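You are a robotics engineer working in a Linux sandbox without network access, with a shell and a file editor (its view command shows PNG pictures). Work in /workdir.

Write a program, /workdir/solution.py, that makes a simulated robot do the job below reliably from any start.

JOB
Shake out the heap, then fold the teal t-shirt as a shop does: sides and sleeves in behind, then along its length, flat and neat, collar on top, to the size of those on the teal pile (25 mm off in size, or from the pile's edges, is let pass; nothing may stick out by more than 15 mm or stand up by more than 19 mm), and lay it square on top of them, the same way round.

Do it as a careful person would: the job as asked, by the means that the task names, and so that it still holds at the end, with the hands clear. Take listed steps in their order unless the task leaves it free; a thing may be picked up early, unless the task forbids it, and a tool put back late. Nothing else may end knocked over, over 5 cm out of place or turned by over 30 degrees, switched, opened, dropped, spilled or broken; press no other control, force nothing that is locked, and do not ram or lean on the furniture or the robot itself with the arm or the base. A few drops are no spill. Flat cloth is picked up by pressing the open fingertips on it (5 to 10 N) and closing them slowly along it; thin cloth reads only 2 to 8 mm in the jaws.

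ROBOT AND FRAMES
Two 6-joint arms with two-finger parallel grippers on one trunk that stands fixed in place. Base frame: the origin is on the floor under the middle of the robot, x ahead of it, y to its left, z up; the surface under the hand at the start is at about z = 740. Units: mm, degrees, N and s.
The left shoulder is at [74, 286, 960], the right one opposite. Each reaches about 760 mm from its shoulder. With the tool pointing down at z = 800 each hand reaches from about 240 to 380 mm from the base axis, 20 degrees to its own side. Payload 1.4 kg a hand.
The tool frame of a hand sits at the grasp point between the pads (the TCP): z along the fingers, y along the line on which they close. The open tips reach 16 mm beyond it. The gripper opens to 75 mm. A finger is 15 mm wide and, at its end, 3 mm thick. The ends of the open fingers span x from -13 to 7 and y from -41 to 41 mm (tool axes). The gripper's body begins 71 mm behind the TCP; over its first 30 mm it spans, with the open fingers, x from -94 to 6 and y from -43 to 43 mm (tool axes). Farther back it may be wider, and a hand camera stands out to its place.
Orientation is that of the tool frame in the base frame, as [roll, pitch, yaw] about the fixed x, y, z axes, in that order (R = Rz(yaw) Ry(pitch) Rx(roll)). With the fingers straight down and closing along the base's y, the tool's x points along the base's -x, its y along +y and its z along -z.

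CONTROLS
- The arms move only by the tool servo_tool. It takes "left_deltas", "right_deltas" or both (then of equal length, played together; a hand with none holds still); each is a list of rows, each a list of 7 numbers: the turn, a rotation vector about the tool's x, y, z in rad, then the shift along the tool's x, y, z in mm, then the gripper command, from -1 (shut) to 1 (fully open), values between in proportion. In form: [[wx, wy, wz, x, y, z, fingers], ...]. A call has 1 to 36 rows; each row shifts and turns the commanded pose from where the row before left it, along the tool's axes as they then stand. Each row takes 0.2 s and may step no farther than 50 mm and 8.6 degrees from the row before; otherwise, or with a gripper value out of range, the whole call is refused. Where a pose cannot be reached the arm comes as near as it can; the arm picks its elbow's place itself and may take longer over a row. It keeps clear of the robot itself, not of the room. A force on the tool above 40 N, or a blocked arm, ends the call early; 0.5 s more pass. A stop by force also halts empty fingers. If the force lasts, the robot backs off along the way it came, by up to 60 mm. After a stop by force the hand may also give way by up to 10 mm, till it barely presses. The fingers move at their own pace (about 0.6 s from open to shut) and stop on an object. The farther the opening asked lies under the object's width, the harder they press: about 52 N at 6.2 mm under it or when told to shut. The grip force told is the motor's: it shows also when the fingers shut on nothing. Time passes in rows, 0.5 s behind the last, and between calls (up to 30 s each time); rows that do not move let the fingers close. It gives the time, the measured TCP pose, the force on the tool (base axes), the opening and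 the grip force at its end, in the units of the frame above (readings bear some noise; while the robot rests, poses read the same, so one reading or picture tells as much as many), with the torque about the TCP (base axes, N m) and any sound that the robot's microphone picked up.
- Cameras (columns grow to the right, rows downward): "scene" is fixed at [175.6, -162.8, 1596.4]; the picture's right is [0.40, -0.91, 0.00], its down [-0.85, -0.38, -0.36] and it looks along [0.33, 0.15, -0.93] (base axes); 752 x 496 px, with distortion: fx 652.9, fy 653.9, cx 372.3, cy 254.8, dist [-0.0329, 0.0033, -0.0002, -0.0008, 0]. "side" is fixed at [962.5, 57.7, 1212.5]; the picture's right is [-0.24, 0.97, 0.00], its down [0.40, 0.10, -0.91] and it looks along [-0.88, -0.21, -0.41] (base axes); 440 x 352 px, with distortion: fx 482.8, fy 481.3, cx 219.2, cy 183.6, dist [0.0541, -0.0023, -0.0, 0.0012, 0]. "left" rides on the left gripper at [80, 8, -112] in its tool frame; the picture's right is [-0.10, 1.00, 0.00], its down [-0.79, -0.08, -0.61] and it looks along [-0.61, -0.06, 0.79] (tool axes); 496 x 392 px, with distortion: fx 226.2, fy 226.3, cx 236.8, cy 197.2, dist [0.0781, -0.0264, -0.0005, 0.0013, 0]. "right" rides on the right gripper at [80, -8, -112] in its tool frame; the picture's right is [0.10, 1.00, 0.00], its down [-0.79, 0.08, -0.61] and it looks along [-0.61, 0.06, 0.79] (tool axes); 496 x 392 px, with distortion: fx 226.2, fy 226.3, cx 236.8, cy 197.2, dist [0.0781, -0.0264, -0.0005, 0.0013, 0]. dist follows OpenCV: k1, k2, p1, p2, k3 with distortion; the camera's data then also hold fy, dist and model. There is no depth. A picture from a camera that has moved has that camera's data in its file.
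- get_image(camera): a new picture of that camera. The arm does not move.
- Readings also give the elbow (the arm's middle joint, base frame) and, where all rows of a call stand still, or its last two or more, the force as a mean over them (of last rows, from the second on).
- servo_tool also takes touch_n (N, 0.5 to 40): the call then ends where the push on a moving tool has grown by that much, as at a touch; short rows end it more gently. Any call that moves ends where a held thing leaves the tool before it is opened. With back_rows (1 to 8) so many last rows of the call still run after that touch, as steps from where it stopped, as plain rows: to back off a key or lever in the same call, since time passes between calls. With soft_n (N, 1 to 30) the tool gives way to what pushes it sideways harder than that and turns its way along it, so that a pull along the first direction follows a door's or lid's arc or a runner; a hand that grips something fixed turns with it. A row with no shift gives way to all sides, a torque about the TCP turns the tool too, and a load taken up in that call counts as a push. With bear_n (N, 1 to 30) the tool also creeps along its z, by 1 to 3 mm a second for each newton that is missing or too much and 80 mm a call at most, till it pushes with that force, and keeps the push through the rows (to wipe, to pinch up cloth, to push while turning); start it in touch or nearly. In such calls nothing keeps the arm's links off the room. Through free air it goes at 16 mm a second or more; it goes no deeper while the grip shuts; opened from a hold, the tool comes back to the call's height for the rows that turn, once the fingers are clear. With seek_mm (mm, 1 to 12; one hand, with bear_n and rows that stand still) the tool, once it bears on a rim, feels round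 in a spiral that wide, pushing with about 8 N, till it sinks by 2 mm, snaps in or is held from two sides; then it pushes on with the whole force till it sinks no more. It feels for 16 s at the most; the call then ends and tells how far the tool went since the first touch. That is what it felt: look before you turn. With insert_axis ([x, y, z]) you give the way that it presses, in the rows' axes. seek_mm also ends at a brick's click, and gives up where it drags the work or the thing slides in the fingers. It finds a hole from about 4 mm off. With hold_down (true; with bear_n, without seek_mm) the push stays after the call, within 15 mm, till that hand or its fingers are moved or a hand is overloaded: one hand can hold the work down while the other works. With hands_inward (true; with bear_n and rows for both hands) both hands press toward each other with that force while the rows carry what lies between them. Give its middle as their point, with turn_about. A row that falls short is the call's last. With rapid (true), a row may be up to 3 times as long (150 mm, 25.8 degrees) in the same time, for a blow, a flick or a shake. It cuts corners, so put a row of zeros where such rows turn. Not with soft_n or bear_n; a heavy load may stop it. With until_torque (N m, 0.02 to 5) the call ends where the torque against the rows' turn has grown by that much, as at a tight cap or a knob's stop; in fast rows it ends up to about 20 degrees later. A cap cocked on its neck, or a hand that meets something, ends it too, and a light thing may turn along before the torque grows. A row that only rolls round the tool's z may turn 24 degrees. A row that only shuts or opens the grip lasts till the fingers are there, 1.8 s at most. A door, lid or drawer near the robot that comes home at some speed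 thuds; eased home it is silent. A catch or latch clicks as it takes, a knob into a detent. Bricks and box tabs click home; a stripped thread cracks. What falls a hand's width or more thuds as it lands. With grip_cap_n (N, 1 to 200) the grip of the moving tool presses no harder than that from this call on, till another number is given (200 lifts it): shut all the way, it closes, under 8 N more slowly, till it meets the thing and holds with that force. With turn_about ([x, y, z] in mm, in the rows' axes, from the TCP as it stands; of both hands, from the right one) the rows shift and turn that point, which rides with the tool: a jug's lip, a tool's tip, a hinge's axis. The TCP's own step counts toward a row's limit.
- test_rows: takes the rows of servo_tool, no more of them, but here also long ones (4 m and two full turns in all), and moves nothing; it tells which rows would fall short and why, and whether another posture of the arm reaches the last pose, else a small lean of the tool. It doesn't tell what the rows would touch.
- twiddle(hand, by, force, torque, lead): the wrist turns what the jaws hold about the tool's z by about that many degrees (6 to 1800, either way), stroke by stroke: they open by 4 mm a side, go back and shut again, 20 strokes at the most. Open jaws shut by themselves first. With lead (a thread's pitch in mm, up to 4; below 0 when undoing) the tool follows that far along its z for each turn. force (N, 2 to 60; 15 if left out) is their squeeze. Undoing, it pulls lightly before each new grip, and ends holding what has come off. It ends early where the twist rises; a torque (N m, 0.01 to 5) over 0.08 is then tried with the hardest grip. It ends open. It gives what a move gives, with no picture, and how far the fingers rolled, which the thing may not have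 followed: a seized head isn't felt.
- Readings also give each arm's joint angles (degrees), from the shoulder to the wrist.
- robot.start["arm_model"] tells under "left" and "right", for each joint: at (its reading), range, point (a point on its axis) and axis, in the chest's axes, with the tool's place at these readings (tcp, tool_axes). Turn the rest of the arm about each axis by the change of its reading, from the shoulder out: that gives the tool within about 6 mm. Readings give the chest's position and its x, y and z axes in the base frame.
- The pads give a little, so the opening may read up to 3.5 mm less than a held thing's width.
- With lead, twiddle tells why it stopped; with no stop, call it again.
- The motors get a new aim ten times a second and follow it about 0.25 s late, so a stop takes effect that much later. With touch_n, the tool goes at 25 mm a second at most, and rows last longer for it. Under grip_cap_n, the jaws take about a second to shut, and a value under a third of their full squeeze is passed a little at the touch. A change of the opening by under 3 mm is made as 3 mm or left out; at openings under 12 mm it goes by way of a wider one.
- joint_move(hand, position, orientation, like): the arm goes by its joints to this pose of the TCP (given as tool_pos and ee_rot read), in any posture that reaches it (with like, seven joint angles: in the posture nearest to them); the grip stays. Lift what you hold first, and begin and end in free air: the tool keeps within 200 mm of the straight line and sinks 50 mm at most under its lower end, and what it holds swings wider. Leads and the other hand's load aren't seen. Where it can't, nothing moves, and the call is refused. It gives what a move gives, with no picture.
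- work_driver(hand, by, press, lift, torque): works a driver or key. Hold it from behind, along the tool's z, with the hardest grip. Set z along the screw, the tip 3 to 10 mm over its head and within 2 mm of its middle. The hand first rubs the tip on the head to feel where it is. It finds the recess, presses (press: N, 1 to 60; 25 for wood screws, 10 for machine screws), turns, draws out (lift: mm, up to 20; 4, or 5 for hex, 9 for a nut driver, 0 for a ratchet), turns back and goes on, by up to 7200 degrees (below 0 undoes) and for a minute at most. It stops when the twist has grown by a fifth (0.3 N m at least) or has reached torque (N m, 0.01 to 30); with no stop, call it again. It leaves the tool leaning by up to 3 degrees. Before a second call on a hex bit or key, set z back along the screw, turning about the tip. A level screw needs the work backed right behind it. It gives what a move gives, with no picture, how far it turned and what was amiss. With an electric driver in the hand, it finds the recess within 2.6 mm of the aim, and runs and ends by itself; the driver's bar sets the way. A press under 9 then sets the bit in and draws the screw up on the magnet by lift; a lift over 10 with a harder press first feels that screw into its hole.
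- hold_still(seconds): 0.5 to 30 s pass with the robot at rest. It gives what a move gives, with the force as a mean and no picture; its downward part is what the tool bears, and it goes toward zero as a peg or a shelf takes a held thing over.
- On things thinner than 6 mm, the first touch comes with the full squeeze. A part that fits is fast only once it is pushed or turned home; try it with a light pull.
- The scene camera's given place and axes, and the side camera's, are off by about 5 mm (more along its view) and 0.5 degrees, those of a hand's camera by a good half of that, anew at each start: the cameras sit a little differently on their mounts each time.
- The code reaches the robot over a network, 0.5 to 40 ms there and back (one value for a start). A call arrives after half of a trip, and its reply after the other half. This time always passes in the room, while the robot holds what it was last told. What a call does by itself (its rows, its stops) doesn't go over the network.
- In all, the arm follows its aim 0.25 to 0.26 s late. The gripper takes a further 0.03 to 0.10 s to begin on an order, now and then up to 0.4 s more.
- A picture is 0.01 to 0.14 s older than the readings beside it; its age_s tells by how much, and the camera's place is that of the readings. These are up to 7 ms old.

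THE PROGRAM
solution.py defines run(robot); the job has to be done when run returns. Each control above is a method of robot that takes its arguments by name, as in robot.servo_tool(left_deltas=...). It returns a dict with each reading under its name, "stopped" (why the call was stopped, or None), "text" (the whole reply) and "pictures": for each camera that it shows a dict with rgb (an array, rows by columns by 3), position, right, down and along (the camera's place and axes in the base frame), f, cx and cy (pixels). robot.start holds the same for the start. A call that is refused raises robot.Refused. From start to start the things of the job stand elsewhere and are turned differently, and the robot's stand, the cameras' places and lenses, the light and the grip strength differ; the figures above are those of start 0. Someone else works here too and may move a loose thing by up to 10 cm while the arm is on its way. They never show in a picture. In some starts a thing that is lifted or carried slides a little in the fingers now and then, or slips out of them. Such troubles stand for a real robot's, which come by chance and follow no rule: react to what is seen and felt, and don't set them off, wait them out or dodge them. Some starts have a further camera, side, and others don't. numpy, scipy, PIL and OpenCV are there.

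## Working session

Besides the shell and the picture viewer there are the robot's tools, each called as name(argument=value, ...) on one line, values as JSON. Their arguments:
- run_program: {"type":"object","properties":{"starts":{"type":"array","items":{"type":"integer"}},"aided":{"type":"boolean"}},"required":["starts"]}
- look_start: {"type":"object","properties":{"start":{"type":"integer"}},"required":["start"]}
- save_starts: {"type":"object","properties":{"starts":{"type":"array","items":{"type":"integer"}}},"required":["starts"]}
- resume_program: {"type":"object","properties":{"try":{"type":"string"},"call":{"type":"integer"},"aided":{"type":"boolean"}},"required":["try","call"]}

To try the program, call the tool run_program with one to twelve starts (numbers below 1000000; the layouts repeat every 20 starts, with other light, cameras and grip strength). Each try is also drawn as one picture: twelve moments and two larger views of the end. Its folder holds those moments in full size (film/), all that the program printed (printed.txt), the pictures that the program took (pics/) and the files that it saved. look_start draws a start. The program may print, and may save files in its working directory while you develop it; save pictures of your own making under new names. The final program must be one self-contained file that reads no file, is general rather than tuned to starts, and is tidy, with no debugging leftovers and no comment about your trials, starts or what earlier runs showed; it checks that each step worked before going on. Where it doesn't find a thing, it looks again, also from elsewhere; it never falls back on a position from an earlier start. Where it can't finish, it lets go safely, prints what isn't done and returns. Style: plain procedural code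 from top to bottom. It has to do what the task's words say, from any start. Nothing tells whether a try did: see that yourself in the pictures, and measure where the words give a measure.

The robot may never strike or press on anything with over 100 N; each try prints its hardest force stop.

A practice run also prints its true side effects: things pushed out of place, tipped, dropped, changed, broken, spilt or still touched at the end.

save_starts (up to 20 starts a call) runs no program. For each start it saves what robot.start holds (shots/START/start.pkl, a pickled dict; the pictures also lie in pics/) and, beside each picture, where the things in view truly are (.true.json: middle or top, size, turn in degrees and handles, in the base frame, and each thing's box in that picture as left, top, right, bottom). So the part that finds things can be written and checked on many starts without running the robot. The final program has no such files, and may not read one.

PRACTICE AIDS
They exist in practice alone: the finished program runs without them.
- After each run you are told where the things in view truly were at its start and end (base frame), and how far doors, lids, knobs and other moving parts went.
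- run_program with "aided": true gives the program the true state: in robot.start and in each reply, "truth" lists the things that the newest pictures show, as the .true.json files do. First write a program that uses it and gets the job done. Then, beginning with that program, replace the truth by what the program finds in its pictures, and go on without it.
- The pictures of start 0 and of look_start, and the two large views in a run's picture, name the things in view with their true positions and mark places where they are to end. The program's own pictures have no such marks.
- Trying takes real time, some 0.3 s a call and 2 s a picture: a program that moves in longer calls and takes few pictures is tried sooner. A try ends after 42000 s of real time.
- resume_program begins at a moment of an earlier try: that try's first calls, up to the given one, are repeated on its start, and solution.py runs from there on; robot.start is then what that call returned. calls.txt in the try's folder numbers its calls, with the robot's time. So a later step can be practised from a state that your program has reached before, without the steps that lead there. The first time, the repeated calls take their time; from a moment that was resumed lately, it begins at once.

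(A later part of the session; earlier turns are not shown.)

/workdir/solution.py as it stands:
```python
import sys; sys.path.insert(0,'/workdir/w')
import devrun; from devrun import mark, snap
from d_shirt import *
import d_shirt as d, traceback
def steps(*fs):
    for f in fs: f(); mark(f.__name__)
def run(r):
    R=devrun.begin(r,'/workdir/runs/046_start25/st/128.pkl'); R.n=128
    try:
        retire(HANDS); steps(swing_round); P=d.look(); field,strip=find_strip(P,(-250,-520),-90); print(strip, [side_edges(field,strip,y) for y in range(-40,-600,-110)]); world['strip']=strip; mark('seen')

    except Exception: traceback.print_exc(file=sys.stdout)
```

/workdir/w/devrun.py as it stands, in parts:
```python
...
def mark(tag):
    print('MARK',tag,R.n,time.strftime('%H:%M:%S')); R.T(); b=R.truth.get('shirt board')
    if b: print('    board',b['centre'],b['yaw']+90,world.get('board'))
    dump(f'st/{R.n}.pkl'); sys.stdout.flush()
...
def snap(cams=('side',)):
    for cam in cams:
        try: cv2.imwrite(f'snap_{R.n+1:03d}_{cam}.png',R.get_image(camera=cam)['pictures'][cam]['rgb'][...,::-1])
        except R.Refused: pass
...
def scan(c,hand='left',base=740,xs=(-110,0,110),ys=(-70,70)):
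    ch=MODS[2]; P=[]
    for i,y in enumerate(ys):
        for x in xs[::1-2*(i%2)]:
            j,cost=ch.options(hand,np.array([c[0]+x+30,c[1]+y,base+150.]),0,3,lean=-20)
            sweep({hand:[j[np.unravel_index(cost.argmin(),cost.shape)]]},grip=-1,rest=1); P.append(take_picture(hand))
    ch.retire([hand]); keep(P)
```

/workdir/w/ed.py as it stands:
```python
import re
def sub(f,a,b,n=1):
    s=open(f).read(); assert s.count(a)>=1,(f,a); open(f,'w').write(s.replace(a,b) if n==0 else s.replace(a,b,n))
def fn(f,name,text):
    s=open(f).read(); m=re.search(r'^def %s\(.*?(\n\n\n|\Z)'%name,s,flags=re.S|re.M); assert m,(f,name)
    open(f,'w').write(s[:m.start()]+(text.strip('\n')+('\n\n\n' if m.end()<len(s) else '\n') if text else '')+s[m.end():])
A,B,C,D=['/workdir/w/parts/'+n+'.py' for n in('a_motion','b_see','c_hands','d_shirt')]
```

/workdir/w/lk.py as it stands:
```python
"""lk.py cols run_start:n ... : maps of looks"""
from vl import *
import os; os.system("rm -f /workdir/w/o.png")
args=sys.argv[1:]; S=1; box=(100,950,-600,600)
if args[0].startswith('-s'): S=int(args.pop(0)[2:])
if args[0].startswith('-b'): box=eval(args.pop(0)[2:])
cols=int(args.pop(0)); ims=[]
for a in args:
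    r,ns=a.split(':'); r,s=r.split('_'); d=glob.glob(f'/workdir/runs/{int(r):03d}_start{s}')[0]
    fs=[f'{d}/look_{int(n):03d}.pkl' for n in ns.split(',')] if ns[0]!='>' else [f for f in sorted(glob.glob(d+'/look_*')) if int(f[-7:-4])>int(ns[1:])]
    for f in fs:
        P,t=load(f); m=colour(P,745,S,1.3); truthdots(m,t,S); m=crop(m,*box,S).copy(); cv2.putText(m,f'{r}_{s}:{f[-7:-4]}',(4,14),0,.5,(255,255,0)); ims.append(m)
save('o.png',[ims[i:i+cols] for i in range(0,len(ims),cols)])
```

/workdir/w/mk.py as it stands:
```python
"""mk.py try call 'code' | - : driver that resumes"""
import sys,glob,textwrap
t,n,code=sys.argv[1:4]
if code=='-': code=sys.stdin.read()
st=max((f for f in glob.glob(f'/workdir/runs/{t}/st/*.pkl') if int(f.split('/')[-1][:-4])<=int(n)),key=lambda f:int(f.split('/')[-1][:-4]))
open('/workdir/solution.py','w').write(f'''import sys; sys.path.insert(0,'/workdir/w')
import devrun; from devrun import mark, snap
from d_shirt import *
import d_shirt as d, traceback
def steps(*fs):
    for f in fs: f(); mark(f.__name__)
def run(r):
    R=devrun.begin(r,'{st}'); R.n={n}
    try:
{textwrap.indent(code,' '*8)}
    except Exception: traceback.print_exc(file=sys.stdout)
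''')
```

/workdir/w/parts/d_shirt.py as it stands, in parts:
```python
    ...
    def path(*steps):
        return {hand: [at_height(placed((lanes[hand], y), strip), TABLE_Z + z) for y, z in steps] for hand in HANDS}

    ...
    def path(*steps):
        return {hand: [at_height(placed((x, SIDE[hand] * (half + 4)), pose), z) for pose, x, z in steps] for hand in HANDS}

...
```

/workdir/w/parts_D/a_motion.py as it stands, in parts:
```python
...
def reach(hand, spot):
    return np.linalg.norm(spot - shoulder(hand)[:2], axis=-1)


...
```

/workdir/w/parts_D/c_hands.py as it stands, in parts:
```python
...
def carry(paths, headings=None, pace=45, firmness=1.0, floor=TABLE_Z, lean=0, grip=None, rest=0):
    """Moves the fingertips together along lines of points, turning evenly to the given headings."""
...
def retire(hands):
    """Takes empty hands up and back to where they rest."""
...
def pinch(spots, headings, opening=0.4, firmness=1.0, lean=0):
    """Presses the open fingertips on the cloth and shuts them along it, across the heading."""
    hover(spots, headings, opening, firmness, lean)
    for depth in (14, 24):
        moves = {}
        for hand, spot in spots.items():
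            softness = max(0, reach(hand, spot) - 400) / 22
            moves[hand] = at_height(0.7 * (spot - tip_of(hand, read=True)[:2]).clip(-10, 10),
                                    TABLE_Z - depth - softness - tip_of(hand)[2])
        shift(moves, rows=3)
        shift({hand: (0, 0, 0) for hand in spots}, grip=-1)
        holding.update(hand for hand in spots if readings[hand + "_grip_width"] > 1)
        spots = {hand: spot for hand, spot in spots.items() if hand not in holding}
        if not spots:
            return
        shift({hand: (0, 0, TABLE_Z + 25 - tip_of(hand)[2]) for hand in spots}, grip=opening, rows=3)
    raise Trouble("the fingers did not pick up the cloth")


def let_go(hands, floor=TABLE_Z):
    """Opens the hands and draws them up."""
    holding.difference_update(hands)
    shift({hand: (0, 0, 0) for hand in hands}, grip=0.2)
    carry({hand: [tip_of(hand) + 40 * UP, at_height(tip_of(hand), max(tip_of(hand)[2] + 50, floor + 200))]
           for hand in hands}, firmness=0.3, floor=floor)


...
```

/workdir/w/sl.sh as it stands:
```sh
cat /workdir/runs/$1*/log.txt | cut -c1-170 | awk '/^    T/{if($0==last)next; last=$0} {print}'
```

View /workdir/w/o.png

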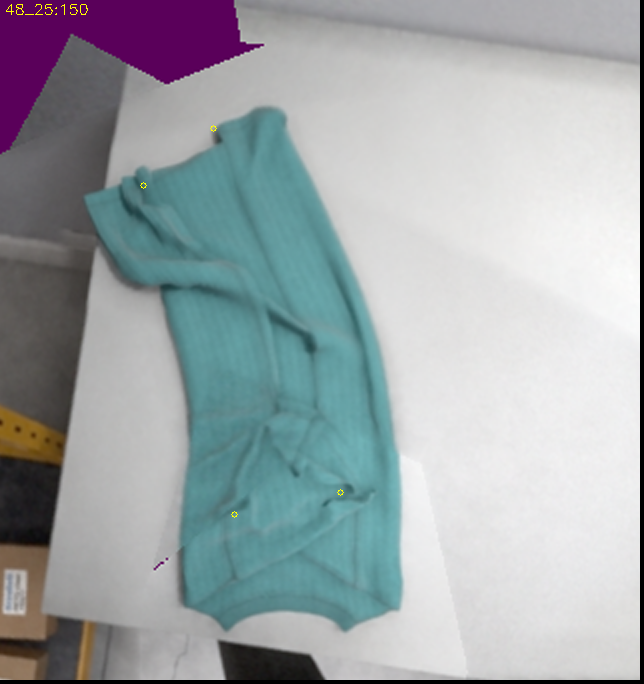

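```bash
cd /workdir; python3 w/mk.py 048_start25 143 - <<'E'
pinch({'left':np.array([262,160.]),'right':np.array([260,-85.])},{'left':-90,'right':90},0.3,3); mark('pinched')
def go(*steps,pace=35): carry({h:[(x,37+SIDE[h]*127,TABLE_Z+z) for x,z in steps] for h in HANDS},{'left':-90,'right':90},pace,1); snap(('side',)); mark(steps[-1])
go((265,60),(330,250))
go((400,430))
go((430,560))
go((430,690)); snap(('scene',))
E
```

```text
(no output)
```

resume_program(try="048_start25", call=143, aided=true)

```text
start 25: the program ran to its end; ended at 199 s after 2 calls; force stops 0; side effects: shirt board was pushed out of place; picture: runs/050_start25/film.png
truly, at the start (base frame, mm): teal t-shirt middle [487.0, -131.0, 784.0], its own corners (two of the hem, then the upper outer ends) [[493.0, -37.0, 744.0], [504.0, -144.0, 742.0], [375.0, -33.0, 752.0], [557.0, -72.0, 741.0]], the middle of its top edge [440.0, -235.0, 745.0], 12% lying open
truly, at the end (base frame, mm): teal t-shirt middle [513.0, 66.0, 749.0], its own corners (two of the hem, then the upper outer ends) [[769.0, 222.0, 762.0], [840.0, 134.0, 750.0], [358.0, 108.0, 749.0], [386.0, -24.0, 761.0]], the middle of its top edge [238.0, 45.0, 742.0], 45% lying open
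truly, parts that move: smoked cupboard door turns from 0 (shut) to 110 (open) degrees: 0 at the start, 0 to 0 on the way, 0 at the end
```

```bash
cd /workdir; sh w/sl.sh 050; cat w/sn.py; python3 w/sn.py 3 500 '050*/snap*'
```

```text
#144 3r 198.0s 7R  |l 261,138,929 e4,-1,105 F2,0,1 w48.6 |r 274,-108,942 e10,-19,121 F0,-1,1 w49.2
   !! right hand out of reach, approached as far as the arm can: row 5 (row 5: the arm would meet the other arm; short by 24.0 mm and 7.0 degrees)
#145 3r 198.8s 2R  |l 254,136,876 e-3,-2,52 F1,-1,0 w48.6 |r 276,-106,941 e12,-18,119 F-1,-2,0 w49.2
   !! right hand out of reach, approached as far as the arm can: row 1 (row 1: the arm would meet the other arm; short by 72.0 mm and 7.0 degrees)
Traceback (most recent call last):
  File "solution.py", line 10, in run
    pinch({'left':np.array([262,160.]),'right':np.array([260,-85.])},{'left':-90,'right':90},0.3,3); mark('pinched')
    ~~~~~^^^^^^^^^^^^^^^^^^^^^^^^^^^^^^^^^^^^^^^^^^^^^^^^^^^^^^^^^^^^^^^^^^^^^^^^^^^^^^^^^^^^^^^^^^
  File "/workdir/w/parts/c_hands.py", line 122, in pinch
    hover(spots, headings, opening, firmness, lean)
    ~~~~~^^^^^^^^^^^^^^^^^^^^^^^^^^^^^^^^^^^^^^^^^^
  File "/workdir/w/parts/c_hands.py", line 116, in hover
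    sweep({hand: route[:3] for hand, route in routes.items()}, grip=grip)
    ~~~~~^^^^^^^^^^^^^^^^^^^^^^^^^^^^^^^^^^^^^^^^^^^^^^^^^^^^^^^^^^^^^^^^
  File "/workdir/w/parts/a_motion.py", line 175, in sweep
    play({hand: path + path[-1:] * rest for hand, path in poses.items()}, grip)
    ~~~~^^^^^^^^^^^^^^^^^^^^^^^^^^^^^^^^^^^^^^^^^^^^^^^^^^^^^^^^^^^^^^^^^^^^^^^
  File "/workdir/w/parts/a_motion.py", line 154, in play
    raise Trouble(reply["stopped"] or "an arm fell short of its aim")
a_motion.Trouble: an arm fell short of its aim
"""sn.py cols scale files...: crops round the teal"""
import sys,glob,cv2,numpy as np
cols,S=int(sys.argv[1]),int(sys.argv[2]); fs=sum([sorted(glob.glob('/workdir/runs/'+a)) for a in sys.argv[3:]],[]); ims=[]
for f in fs:
    im=cv2.imread(f); b,g,r=cv2.GaussianBlur(im,(0,0),2).astype(float).transpose(2,0,1); m=((g-r)/(g+r+20)>.2).astype(np.uint8)
    n,l,st,_=cv2.connectedComponentsWithStats(m); x,y,w,h=st[1+st[1:,4].argmax()][:4] if n>1 else (0,0,*im.shape[1::-1])
    s=int(max(w,h)*1.15+20); c=cv2.getRectSubPix(cv2.copyMakeBorder(im,400,400,400,400,0),(s,s),(400+x+w/2,400+y+h/2)); c=cv2.resize(c,(S,S),interpolation=cv2.INTER_CUBIC)
    c=(255*(c/255)**.7).astype(np.uint8); cv2.putText(c,f.split('/')[3][:3]+' '+f.split('/')[-1][5:-4],(4,14),0,.5,(0,255,255)); ims.append(c)
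ims+=[ims[0]*0]*(-len(ims)%cols)
cv2.imwrite('/workdir/w/o2.png',np.vstack([np.hstack(ims[i:i+cols]) for i in range(0,len(ims),cols)]))Traceback (most recent call last):
  File "/workdir/w/sn.py", line 9, in <module>
    ims+=[ims[0]*0]*(-len(ims)%cols)
          ~~~^^^
IndexError: list index out of range
```

View /workdir/w/o2.png

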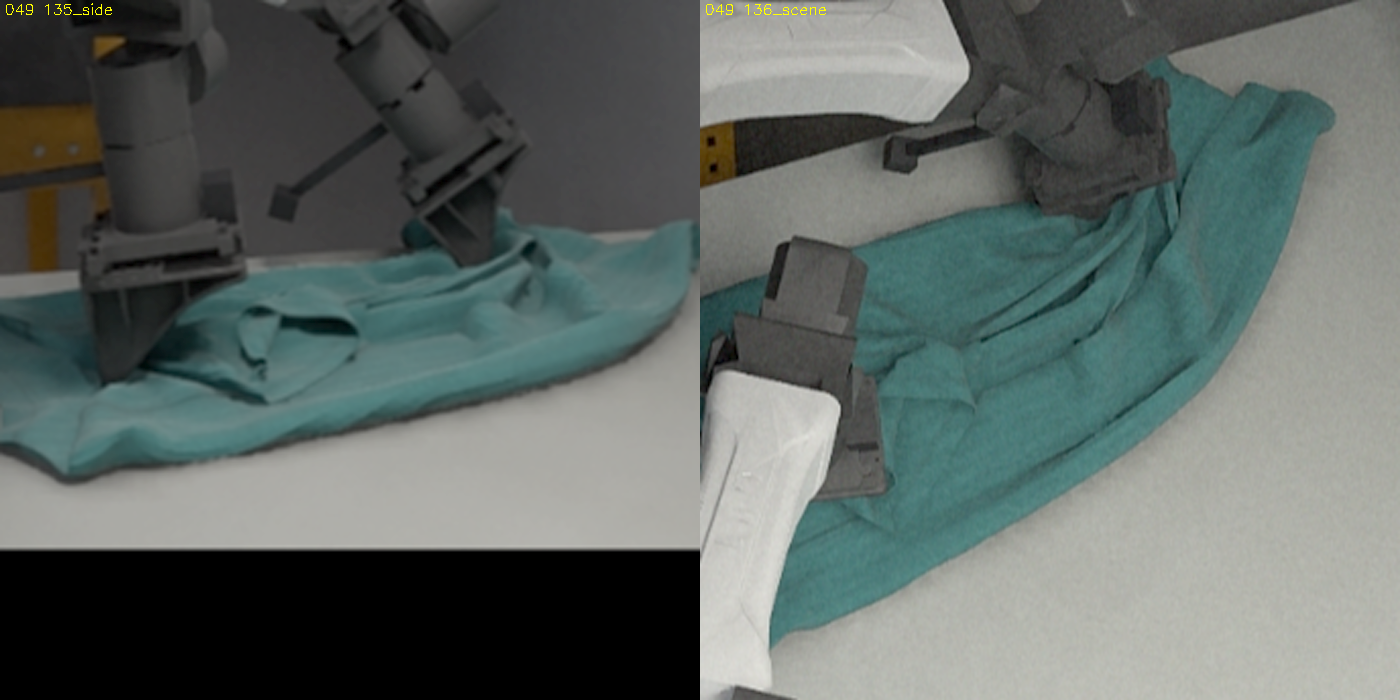

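```bash
cd /workdir; python3 w/mk.py 048_start25 143 - <<'E'
pinch({'left':np.array([262,160.]),'right':np.array([260,-85.])},{'left':-90,'right':90},0.3,3,27); mark('pinched')
def go(*steps,pace=35): carry({h:[(x,37+SIDE[h]*127,TABLE_Z+z) for x,z in steps] for h in HANDS},{'left':-90,'right':90},pace,1,lean=30); snap(('side',)); mark(steps[-1])
go((265,60),(330,250))
go((400,430))
go((430,560))
go((430,690)); snap(('scene',))
E
```

```text
(no output)
```

resume_program(try="048_start25", call=143, aided=true)

```text
start 25: the program ran to its end; ended at 201 s after 3 calls; force stops 1, the hardest at 40 N; side effects: shirt board was pushed out of place; shop shirt is still touched; picture: runs/051_start25/film.png
truly, at the start (base frame, mm): teal t-shirt middle [487.0, -131.0, 784.0], its own corners (two of the hem, then the upper outer ends) [[493.0, -37.0, 744.0], [504.0, -144.0, 742.0], [375.0, -33.0, 752.0], [557.0, -72.0, 741.0]], the middle of its top edge [440.0, -235.0, 745.0], 12% lying open
truly, at the end (base frame, mm): teal t-shirt middle [514.0, 65.0, 749.0], its own corners (two of the hem, then the upper outer ends) [[769.0, 222.0, 762.0], [840.0, 134.0, 750.0], [357.0, 106.0, 748.0], [385.0, -25.0, 761.0]], the middle of its top edge [239.0, 43.0, 742.0], 45% lying open
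truly, parts that move: smoked cupboard door turns from 0 (shut) to 110 (open) degrees: 0 at the start, 0 to 0 on the way, 0 at the end
```

```bash
cd /workdir; sh w/sl.sh 051 | grep -v '^ *[~^]*$'; python3 w/sn.py 3 500 '051*/snap*'
```

```text
#144 4r 198.4s 7R  |l 266,154,834 e3,-0,4 F-1,0,1 w48.6 |r 266,-95,822 e3,-1,3 F0,-0,1 w49.2
#145 11r 199.4s 2  |l 269,152,784 e6,-3,6 F-1,-1,1 w48.6 |r 267,-95,771 e4,-1,3 F1,1,1 w49.2
#146 42r 200.6s 3 stopped in row 3 (right hand): the force on the tool passed its limit at 40 N (the readings are from after the stop); the commanded pose is now the meas
Traceback (most recent call last):
  File "solution.py", line 10, in run
    pinch({'left':np.array([262,160.]),'right':np.array([260,-85.])},{'left':-90,'right':90},0.3,3,27); mark('pinched')
  File "/workdir/w/parts/c_hands.py", line 129, in pinch
    shift(moves, rows=3)
  File "/workdir/w/parts/c_hands.py", line 86, in shift
    play({hand: [(aim[hand][0] + np.array(move) * k / rows, aim[hand][1]) for k in range(1, rows + 1)]
  File "/workdir/w/parts/a_motion.py", line 154, in play
    raise Trouble(reply["stopped"] or "an arm fell short of its aim")
a_motion.Trouble: stopped in row 3 (right hand): the force on the tool passed its limit at 40 N (the readings are from after the stop); the commanded pose is now the measTraceback (most recent call last):
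  File "/workdir/w/sn.py", line 9, in <module>
    ims+=[ims[0]*0]*(-len(ims)%cols)
          ~~~^^^
IndexError: list index out of range
```

```bash
cd /workdir; python3 - <<'E'
import sys; sys.path.insert(0,'w')
from ed import *
sub(C,'softness = max(0, reach(hand, spot) - 400) / 22','softness = max(-130, reach(hand, spot) - 400) / 22')
E
grep '^#146' runs/051_start25/log.txt | cut -c150-
```

```text
 pose is now the measured one |l 272,146,771 e14,-11,24 F0,-1,2 w48.6 |r 270,-89,756 e10,5,21 F-1,-1,2 w46.7
```

resume_program(try="048_start25", call=143, aided=true)

```text
start 25: the program ran to its end; ended at 211 s after 13 calls; force stops 0; side effects: shirt board was pushed out of place; shop shirt is still touched; picture: runs/052_start25/film.png
truly, at the start (base frame, mm): teal t-shirt middle [487.0, -131.0, 784.0], its own corners (two of the hem, then the upper outer ends) [[493.0, -37.0, 744.0], [504.0, -144.0, 742.0], [375.0, -33.0, 752.0], [557.0, -72.0, 741.0]], the middle of its top edge [440.0, -235.0, 745.0], 12% lying open
truly, at the end (base frame, mm): teal t-shirt middle [437.0, 25.0, 1172.0], its own corners (two of the hem, then the upper outer ends) [[440.0, 127.0, 810.0], [430.0, -92.0, 821.0], [430.0, -150.0, 1287.0], [474.0, 144.0, 1253.0]], the middle of its top edge [409.0, 41.0, 1446.0], 9% lying open
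truly, parts that move: smoked cupboard door turns from 0 (shut) to 110 (open) degrees: 0 at the start, 0 to 0 on the way, 0 at the end
```

```bash
cd /workdir; sh w/sl.sh 052 | grep -v '^ *[~^]*$'; python3 w/sn.py 3 500 '052*/snap*'
```

```text
#144 4r 198.4s 7R  |l 266,154,834 e3,-0,4 F-1,0,1 w48.6 |r 266,-95,822 e3,-1,3 F0,-0,1 w49.2
#145 12r 199.4s 2  |l 269,152,784 e6,-3,6 F-1,-1,1 w48.6 |r 267,-95,771 e4,-1,3 F1,1,1 w49.2
#146 44r 201.0s 3  |l 274,145,768 e15,-12,15 F-2,2,14 w48.6 |r 276,-86,756 e16,7,15 F0,-4,14 w49.0
#147 36r 203.2s 1  |l 283,139,770 e25,-18,18 F-1,1,10 w4.2 |r 281,-80,756 e21,14,15 F-0,-1,10 w3.6
MARK pinched 147 02:41:35
    T [[770, 222, 762], [841, 130, 750], [356, 106, 749], [382, -25, 762]] neck [249, 42, 758] open 0.43 top 785.0
    board [373.0, -598.0, 744.0] -1.0 [ 369.4 -599.4   -0.8]
#148 34r 205.6s 8  |l 333,159,1013 e1,-2,3 F-4,-1,-1 w4.0 |r 336,-96,997 e2,2,-1 F1,0,0 w3.6
    T [[770, 190, 753], [817, 93, 750], [344, 104, 911], [404, 78, 830]] neck [314, 40, 996] open 0.39 top 1014.0
MARK (330, 250) 149 02:42:11
    T [[770, 190, 753], [817, 94, 750], [343, 104, 911], [403, 78, 830]] neck [314, 40, 996] open 0.39 top 1014.0
    board [373.0, -598.0, 744.0] -1.0 [ 369.4 -599.4   -0.8]
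#150 31r 207.8s 6  |l 402,163,1197 e4,-5,3 F1,-1,3 w4.0 |r 400,-100,1172 e-3,1,-2 F-1,1,-2 w3.6
    T [[667, 143, 753], [720, 53, 749], [452, 35, 1044], [453, 113, 994]] neck [392, 40, 1182] open 0.25 top 1198.0
MARK (400, 430) 151 02:42:43
    T [[667, 143, 753], [720, 53, 749], [453, 33, 1043], [453, 114, 994]] neck [393, 40, 1182] open 0.25 top 1198.0
    board [373.0, -598.0, 744.0] -1.0 [ 369.4 -599.4   -0.8]
#152 22r 209.4s 4R  |l 422,171,1316 e5,-4,-7 F-1,-1,-2 w4.0 |r 429,-100,1293 e-3,2,-5 F-1,1,-4 w3.6
    T [[528, 54, 749], [554, -46, 748], [471, -140, 1151], [478, 123, 1119]] neck [416, 40, 1311] open 0.12 top 1326.0
MARK (430, 560) 153 02:43:06
    T [[528, 54, 749], [554, -46, 748], [470, -139, 1150], [478, 123, 1119]] neck [416, 40, 1311] open 0.12 top 1326.0
    board [373.0, -598.0, 744.0] -1.0 [ 369.4 -599.4   -0.8]
#154 17r 210.8s 4R  |l 406,172,1444 e0,-3,0 F-1,-3,-5 w4.0 |r 429,-100,1421 e-7,3,-0 F-3,1,-3 w3.6
    T [[449, 122, 809], [439, -92, 821], [431, -151, 1287], [474, 144, 1252]] neck [409, 41, 1446] open 0.08 top 1456.0
MARK (430, 690) 155 02:43:23
    T [[445, 124, 810], [435, -92, 822], [430, -151, 1287], [474, 145, 1253]] neck [409, 41, 1446] open 0.08 top 1456.0
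    board [373.0, -598.0, 744.0] -1.0 [ 369.4 -599.4   -0.8]
```

View /workdir/w/o2.png

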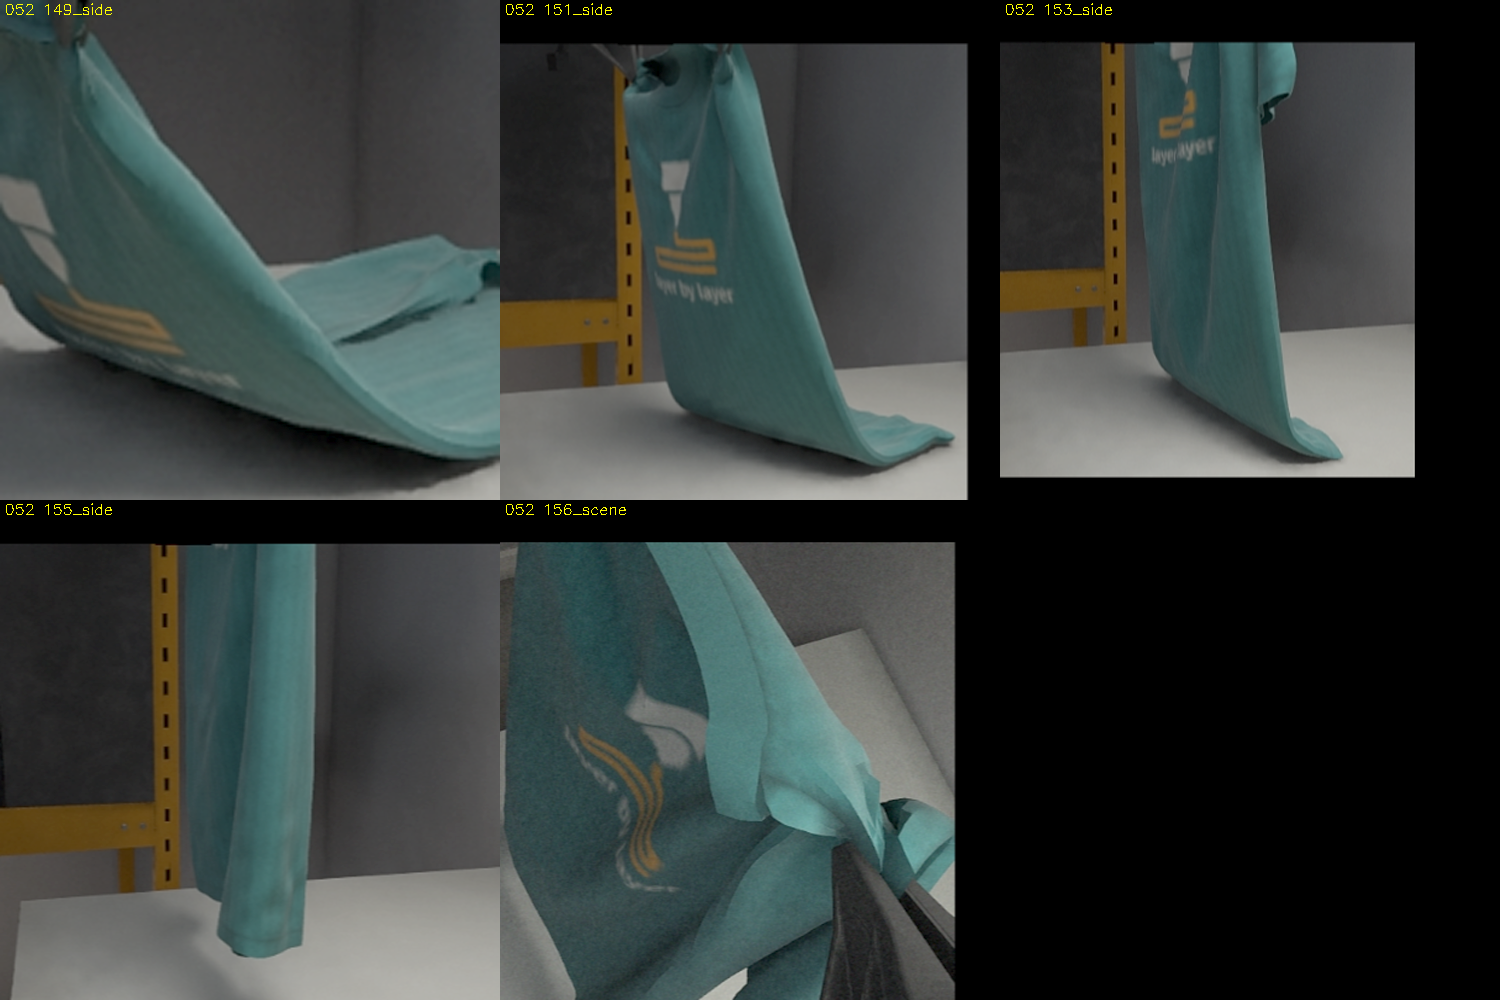

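```bash
cd /workdir; sh w/sl.sh 046 | grep -v '^ *[~^]*$' | tail -42 | cut -c1-150; ls runs/046_start25; sed -n 8,40p runs/046_start25/solution.py; sed -n 8,40p runs/045_start25/solution.py; cat w/hm.py; python3 w/lk.py -s3 -b250,650,-450,320 2 '46_25:>135'
```

```text
#131 6r 183.1s 2  |l 577,153,771 e6,-5,16 F-3,1,5 w52.6 |r 565,-326,759 e4,1,16 F-3,0,4 w52.2
#132 31r 186.1s 12  |l 383,173,769 e28,-8,16 F4,-1,6 w52.6 |r 389,-296,758 e37,-2,12 F4,-1,6 w52.2
#133 10r 187.0s 2  |l 355,178,769 e30,-12,16 F4,-1,7 w52.6 |r 350,-293,758 e36,0,12 F4,-0,6 w52.2
#134 10r 188.8s 6  |l 360,176,955 e2,-1,-3 F1,-1,-2 w52.6 |r 348,-293,948 e-5,0,-3 F-3,0,-1 w52.2
#135 1r 189.9s 3R  |l 336,253,1113 e2,-9,2 F-2,-1,-3 w52.6 |r 336,-301,1113 e-1,-1,2 F-2,0,-2 w52.2
MARK draw_nearer 135 02:10:39
    T [[399, 269, 750], [521, 284, 748], [383, -252, 745], [517, -222, 761]] neck [454, -375, 742] open 0.5 top 784.0
    board [373.0, -598.0, 744.0] -1.0 [ 369.4 -599.4   -0.8]
#136 2r 192.4s 9R  |l 470,166,1036 e-1,-3,2 F-2,-1,-1 w0.0 |r 353,-117,1100 e2,-2,0 F-2,-1,-2 w0.0
#139 3r 196.1s 15R  |l 372,87,1203 e2,-3,-2 F1,-1,0 w0.0 |r 439,-520,1090 e-5,0,3 F0,1,-1 w0.0
#142 2r 198.3s 8R  |l 337,260,1115 e2,-1,3 F3,-1,3 w0.0 |r 338,-300,1112 e1,0,1 F2,0,2 w0.0
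LOOK 142
strip [458.7 277.4  -0.1] -1.0 [[-132.  -136.  -136.  -133.  -131.5 -133. ]
 [ 133.   134.   133.   132.   131.   132. ]]
#143 3r 201.1s 10R  |l 569,275,845 e0,-2,9 F0,0,0 w30.0 |r 346,259,823 e4,3,10 F0,0,2 w30.0
#144 4r 202.0s 2  |l 574,276,796 e5,-1,12 F-1,0,3 w30.0 |r 344,258,770 e3,2,9 F-0,0,2 w30.0
#145 11r 203.2s 3  |l 582,274,774 e17,-3,28 F-1,-0,5 w30.0 |r 352,273,758 e13,19,39 F-1,-3,6 w30.0
#146 10r 204.1s 1  |l 582,274,774 e17,-4,27 F-2,-0,5 w1.5 |r 355,273,758 e16,19,39 F-2,-3,4 w2.1
#147 20r 206.3s 8  |l 554,268,975 e-2,-5,-7 F1,-0,-1 w1.3 |r 349,247,938 e1,-3,-17 F-2,-1,-2 w2.1
    T [[396, 293, 901], [537, 295, 908], [380, -198, 745], [511, -158, 761]] neck [457, -319, 742] open 0.47 top 944.0
#150 25r 209.6s 13R  |l 563,-108,910 e-0,0,7 F-5,4,-0 w1.3 |r 342,-110,883 e3,3,3 F0,0,1 w2.1
    T [[393, -68, 837], [526, -63, 854], [380, -198, 745], [510, -158, 761]] neck [457, -319, 742] open 0.31 top 883.0
#151 12r 211.0s 4  |l 563,-149,809 e2,1,6 F-5,5,1 w1.3 |r 342,-149,786 e4,4,6 F0,0,3 w2.1
    T [[378, -116, 798], [514, -132, 776], [380, -198, 745], [511, -158, 761]] neck [457, -319, 742] open 0.32 top 803.0
#154 9r 212.0s 1  |l 563,-150,810 e2,-1,7 F-1,2,0 w44.6 |r 342,-150,786 e3,2,5 F-0,1,2 w44.8
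#155 14r 213.4s 4  |l 561,-150,968 e1,-1,-2 F5,-4,1 w44.6 |r 338,-151,946 e-3,-0,-1 F-1,-0,-2 w44.8
#156 6r 215.5s 8R  |l 336,258,1112 e2,-3,1 F2,-0,3 w44.6 |r 337,-300,1111 e-0,-0,0 F-2,-0,-3 w44.8
MARK fold_length 156 02:12:48
    T [[382, -157, 792], [509, -129, 775], [380, -198, 745], [511, -158, 761]] neck [457, -319, 742] open 0.32 top 804.0
    board [373.0, -598.0, 744.0] -1.0 [ 369.4 -599.4   -0.8]
#157 2r 217.8s 9R  |l 468,167,1036 e-3,-2,2 F-3,-1,-1 w0.0 |r 350,-113,1102 e-2,2,2 F1,-1,-1 w0.0
#160 4r 221.5s 15R  |l 372,89,1204 e2,-1,-1 F1,-1,0 w0.0 |r 445,-521,1092 e1,-1,5 F-2,1,-2 w0.0
#163 3r 223.8s 8R  |l 336,259,1114 e2,-3,3 F1,0,-0 w0.0 |r 338,-302,1115 e1,-2,3 F1,-0,-0 w0.0
LOOK 163
#166 2r 225.2s 4R  |r 372,-172,899 e-2,1,-4 F-0,0,-1 w0.0
#168 1r 226.4s 3R  |r 478,-169,904 e-2,4,2 F-5,-1,-1 w0.0
#170 1r 227.6s 3R  |r 583,-170,903 e-3,3,5 F-5,-1,-1 w0.0
#172 2r 228.8s 3R  |r 583,-36,904 e-2,0,8 F-2,-2,-0 w0.0
#174 1r 230.0s 3R  |r 479,-39,897 e1,-5,-2 F1,2,-0 w0.0
#176 1r 231.2s 3R  |r 373,-36,903 e-0,-2,1 F0,-1,-2 w0.0
#178 3r 232.8s 5R  |r 334,-297,1120 e-3,3,9 F2,0,2 w0.0
PEEK 178
calls.txt
film
film.png
log.txt
look_120.pkl
look_142.pkl
look_163.pkl
look_178.pkl
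pics
printed.txt
snap_126_side.png
snap_148_side.png
snap_149_scene.png
snap_152_side.png
snap_153_scene.png
snap_164_side.png
snap_165_scene.png
solution.py
st
    R=devrun.begin(r,'/workdir/runs/037_start25/st/113.pkl'); R.n=113
    try:
        world['bed']=choose_bed(); steps(fold_second_side,draw_nearer,fold_length); d.look(); snap(('side','scene')); devrun.scan((450,-100),'right')

    except Exception: traceback.print_exc(file=sys.stdout)
    R=devrun.begin(r,'/workdir/runs/039_start25/st/129.pkl'); R.n=129
    try:
        def ax(h,t,r): return tool_axes(h,t)@Rotation.from_euler('z',r,degrees=True).as_matrix()
        A={'left':ax(0,56,-90),'right':ax(0,60,90)}
        def q(h,x,z,g):
            a=A[h]; up=a[:,1]*np.sign(a[2,1]); tip=np.array([x,Y[h],TABLE_Z+z+Z[h]]); j=true_joints(h,tip-16*a[:,2]+up*(g/2+3),a); assert in_range(j),j; return j
        def go(*st,pace=20): sweep({h:[q(h,E[h]+x,z,g) for x,z,g in st] for h in HANDS},pace,st[-1][2]/37.5-1)
        Y={'left':195,'right':-350}; E={'left':528,'right':534}; Z={h:0 for h in HANDS}
        SS=('left','right')
        go((-20,150,40),(-20,25,40),pace=100); go((-20,-18,40)); snap(SS)
        Z={h:-18+(measured(h)-aim[h][0])[2] for h in HANDS}; print(Z)
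        go((-20,-4,40),(5,-4,40),pace=10); go((30,-4,40),pace=10); snap(SS)
        for g in (20,0): go((30,-4,g))
        snap(SS); holding.update(HANDS)
        go((40,90,0)); snap(SS)
        go((28,0,0)); holding.clear(); go((28,0,30)); go((-30,5,30),(-40,60,30)); snap(SS); retire(HANDS); d.look()

    except Exception: traceback.print_exc(file=sys.stdout)
"""hm.py run_start:n,... : height maps"""
from vl import *
def heights(P,base=740,top=66,res=1.25):
    f=chart(P,'teal',base+15); 
    if base<760: f=np.where(inside(MAP_XY,world['board'],BOARD_SIZE,-25),0,f)
    l,n=ndimage.label(f>.5); m=l==1+np.bincount(l.ravel())[1:].argmax(); pts=MAP_XY[m]; lo,hi=pts.min(0)-15,pts.max(0)+15
    G=np.moveaxis(np.mgrid[lo[0]:hi[0]:res,lo[1]:hi[1]:res],0,-1); mask=on_map(m,G)>.5
    for p in P:
        g=np.log(p['rgb'][...,1:].astype(np.float32).mean(2)+8); p['g']=g
    zs=np.arange(0,top,1.5); C=[]
    B=lambda a,s:cv2.GaussianBlur(a,(0,0),s)
    for z in zs:
        V=[]
        for p in P:
            v=in_picture(p,'g',G,base+z); ok=np.isfinite(v); w=(ok&(np.nan_to_num(in_picture(p,'teal',G,base+z))>.8)).astype(np.float32); w=cv2.erode(w,np.ones((3,3))); v=np.nan_to_num(v)*w
            v=(B(v,.8)/(B(w,.8)+1e-6)-B(v,5)/(B(w,5)+1e-6))*w; V.append((v/np.sqrt(B(v*v,4)+2e-5),w))
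        s=sum(B(a*b,4) for i,(a,_) in enumerate(V) for b,_ in V[:i]); w=sum(B(a*b,4) for i,(_,a) in enumerate(V) for _,b in V[:i])
        C.append(1-s/(w+.3))
    C=np.array(C).transpose(1,2,0); C[~mask]=np.minimum(zs/30,1)*.3; T=0
    pen=np.minimum(.03*np.abs(np.subtract.outer(zs,zs)/1.5)**2+.12*(1-np.eye(len(zs))),5).astype(np.float32)*3
    for k in range(4):
        A=np.rot90(C,k).copy()
        for i in range(1,len(A)): m_=(A[i-1][:,None,:]+pen).min(2); A[i]+=m_-m_.min(1,keepdims=True)
        T=T+np.rot90(A,-k)
    H=ndimage.median_filter(zs[T.argmin(2)],7); return G,H*mask,mask
def show(G,H,mask,label):
    im=cv2.applyColorMap((H/60*255).clip(0,255).astype(np.uint8),cv2.COLORMAP_TURBO); im[~mask]=0; im=cv2.resize(im[::-1,::-1],None,fx=1.5,fy=1.5); h=H[::-1,::-1]
    for i in range(20,h.shape[0],24):
        for j in range(20,h.shape[1],24):
            if h[i,j]: cv2.putText(im,'%d'%h[i,j],(int(j*1.5)-7,int(i*1.5)+4),0,.35,(0,0,0))
    cv2.putText(im,label,(4,12),0,.45,(255,255,255)); return im
if __name__=='__main__':
    ims=[]; base=740
    for a in sys.argv[1:]:
        if a.isdigit(): base=int(a); continue
        r,ns=a.split(':'); r,s=r.split('_')
        for n in ns.split(','):
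            P,t=load(f'/workdir/runs/{int(r):03d}_start{s}/look_{int(n):03d}.pkl'); G,H,m=heights(P,base)
            ims.append(show(G,H,m,f"{r}_{s}:{n} true {t['teal t-shirt']['top_z']-base:.0f} med {np.median(H[m]):.0f} p99 {np.percentile(H[m],99):.0f}"))
    h=max(i.shape[0] for i in ims); cv2.imwrite('/workdir/w/o3.png',np.hstack([np.pad(i,((0,h-i.shape[0]),(0,4),(0,0))) for i in ims]))
```

View /workdir/w/o.png

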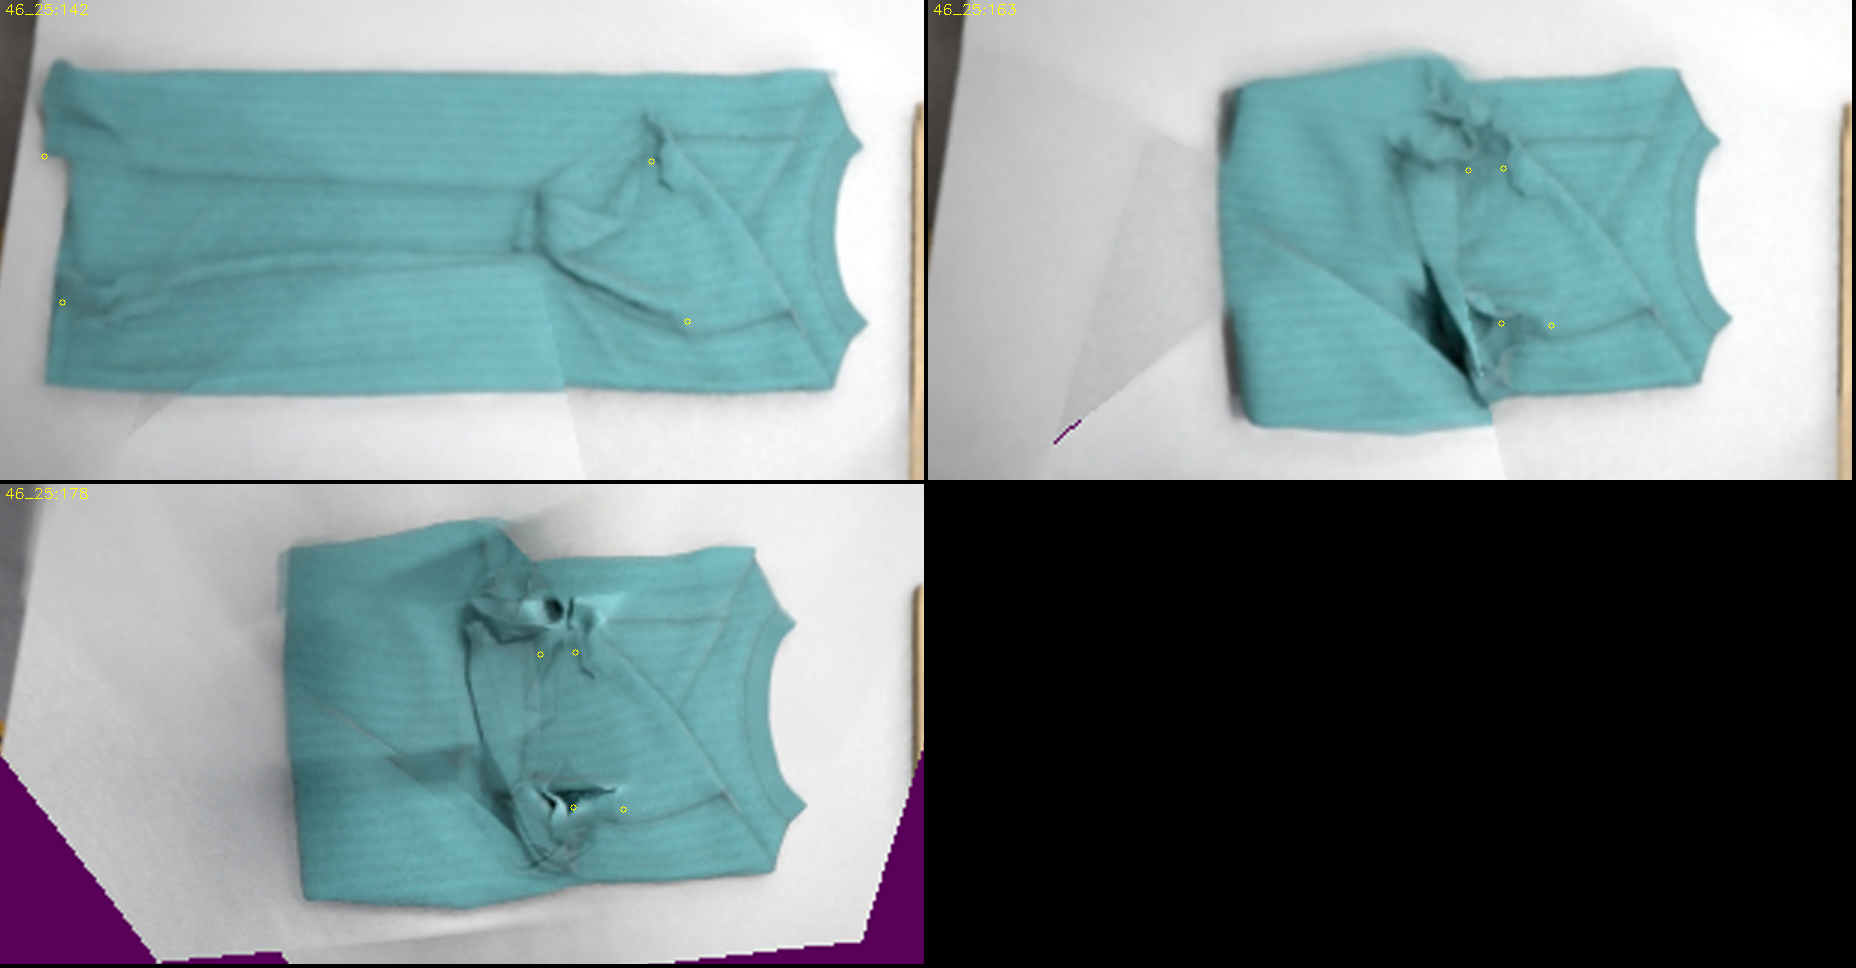

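```bash
cd /workdir; python3 w/mk.py 052_start25 147 - <<'E'
def go(*steps,pace=25): carry({h:[(x,37+SIDE[h]*122,TABLE_Z+z) for x,z in steps] for h in HANDS},{'left':-90,'right':90},pace,1,lean=30); snap(('side','scene')); mark(steps[-1])
go((275,35),(310,52),(430,52))
go((590,52))
go((590,-6),(370,-6))
go((390,45),(600,52))
go((600,-6),(470,-6))
go((490,45),(600,45),(615,20))
let_go(HANDS); retire(HANDS); snap(('side','scene')); devrun.scan((450,40),'left')
E
```

```text
(no output)
```

resume_program(try="052_start25", call=147, aided=true)

```text
start 25: the program ran to its end; ended at 234 s after 36 calls; force stops 0; side effects: shirt board was pushed out of place; picture: runs/053_start25/film.png
truly, at the start (base frame, mm): teal t-shirt middle [487.0, -131.0, 784.0], its own corners (two of the hem, then the upper outer ends) [[493.0, -37.0, 744.0], [504.0, -144.0, 742.0], [375.0, -33.0, 752.0], [557.0, -72.0, 741.0]], the middle of its top edge [440.0, -235.0, 745.0], 12% lying open
truly, at the end (base frame, mm): teal t-shirt middle [498.0, 54.0, 753.0], its own corners (two of the hem, then the upper outer ends) [[618.0, 185.0, 753.0], [672.0, 80.0, 754.0], [548.0, 108.0, 757.0], [495.0, 1.0, 759.0]], the middle of its top edge [593.0, 33.0, 777.0], 29% lying open; smoked cupboard door middle [-28.0, 478.0, 1228.0], turned to 0.0 degrees (shut 0.0, open 110.0)
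truly, parts that move: smoked cupboard door turns from 0 (shut) to 110 (open) degrees: 0 at the start, 0 to 0 on the way, 0 at the end
```

```bash
cd /workdir; sed -i 's/^cat \(.*\) | cut/cat \1 | grep -v "^ *[~^]*$\\|^    board\\|^MARK" | cut/' w/sl.sh; sh w/sl.sh 053; python3 w/sn.py 4 450 '053*/snap*side*' '053*/snap*scene*'
```

```text
#148 30r 205.6s 9  |l 433,157,818 e2,-2,7 F-4,-0,0 w4.0 |r 433,-92,804 e0,1,4 F-4,-1,-0 w3.6
    T [[772, 219, 762], [840, 124, 750], [380, 111, 771], [394, -19, 753]] neck [419, 38, 810] open 0.35 top 827.0
    T [[772, 219, 762], [840, 124, 750], [380, 111, 771], [394, -19, 753]] neck [420, 38, 809] open 0.35 top 827.0
#151 27r 207.7s 7  |l 596,159,818 e4,-2,9 F-7,1,0 w4.0 |r 591,-93,807 e-1,1,8 F-5,-0,1 w3.6
    T [[773, 219, 762], [840, 124, 749], [531, 107, 761], [499, -13, 767]] neck [556, 32, 803] open 0.3 top 826.0
    T [[773, 219, 762], [840, 124, 749], [531, 107, 761], [499, -13, 767]] neck [555, 31, 800] open 0.3 top 824.0
#154 46r 210.8s 12  |l 401,148,776 e30,-9,22 F3,0,4 w4.0 |r 399,-79,759 e26,14,16 F3,0,5 w3.6
    T [[676, 148, 750], [711, 38, 749], [360, 119, 760], [316, 3, 767]] neck [388, 40, 777] open 0.33 top 787.0
#157 45r 213.9s 12  |l 602,160,818 e-0,-1,9 F-7,1,-1 w4.0 |r 601,-92,806 e0,2,7 F-5,-0,0 w3.6
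    T [[674, 154, 750], [715, 49, 746], [547, 109, 762], [497, 2, 759]] neck [568, 30, 798] open 0.28 top 822.0
    T [[674, 154, 751], [715, 48, 746], [547, 109, 762], [497, 2, 759]] neck [568, 30, 798] open 0.28 top 822.0
#160 38r 216.4s 9  |l 500,151,775 e30,-9,23 F4,-1,5 w4.0 |r 495,-88,759 e24,6,16 F5,0,3 w3.6
    T [[588, 162, 751], [632, 54, 757], [466, 117, 758], [415, 11, 760]] neck [489, 38, 775] open 0.28 top 783.0
    T [[588, 162, 751], [632, 55, 757], [466, 117, 758], [415, 11, 760]] neck [489, 38, 775] open 0.28 top 783.0
#163 42r 219.1s 10  |l 620,159,788 e4,-3,10 F-7,1,1 w4.0 |r 615,-93,771 e-1,3,6 F2,1,0 w3.6
    T [[617, 181, 754], [672, 80, 755], [549, 107, 757], [496, 1, 758]] neck [580, 27, 782] open 0.28 top 792.0
#166 20r 220.7s 1  |l 620,158,788 e5,-3,10 F-1,0,1 w44.8 |r 616,-93,772 e0,2,6 F-4,-1,2 w45.0
#167 20r 222.4s 5  |l 613,168,951 e0,2,-8 F-1,-1,-1 w44.8 |r 618,-96,935 e1,1,-8 F4,1,0 w45.0
#168 7r 224.5s 8R  |l 336,259,1117 e1,-3,6 F2,-0,2 w44.8 |r 340,-299,1112 e3,1,1 F1,0,0 w45.0
#171 2r 226.3s 6R  |l 369,-48,904 e2,-0,2 F-2,2,0 w0.0
#173 1r 227.6s 3R  |l 475,-50,918 e2,-2,8 F-2,2,-1 w0.0
#175 1r 228.8s 3R  |l 578,-47,924 e0,-5,8 F3,-3,0 w0.0
#177 1r 230.1s 3R  |l 585,98,900 e-0,-3,-12 F2,0,-1 w0.0
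#179 1r 231.3s 3R  |l 482,99,900 e1,-1,-4 F4,-2,1 w0.0
#181 1r 232.6s 3R  |l 372,99,898 e1,-0,0 F0,-0,-1 w0.0
#183 2r 234.0s 4R  |l 335,261,1122 e0,-1,11 F-0,-0,1 w0.0
PEEK 183
    T [[618, 185, 753], [672, 80, 754], [548, 108, 757], [495, 1, 759]] neck [593, 33, 777] open 0.29 top 798.0
```

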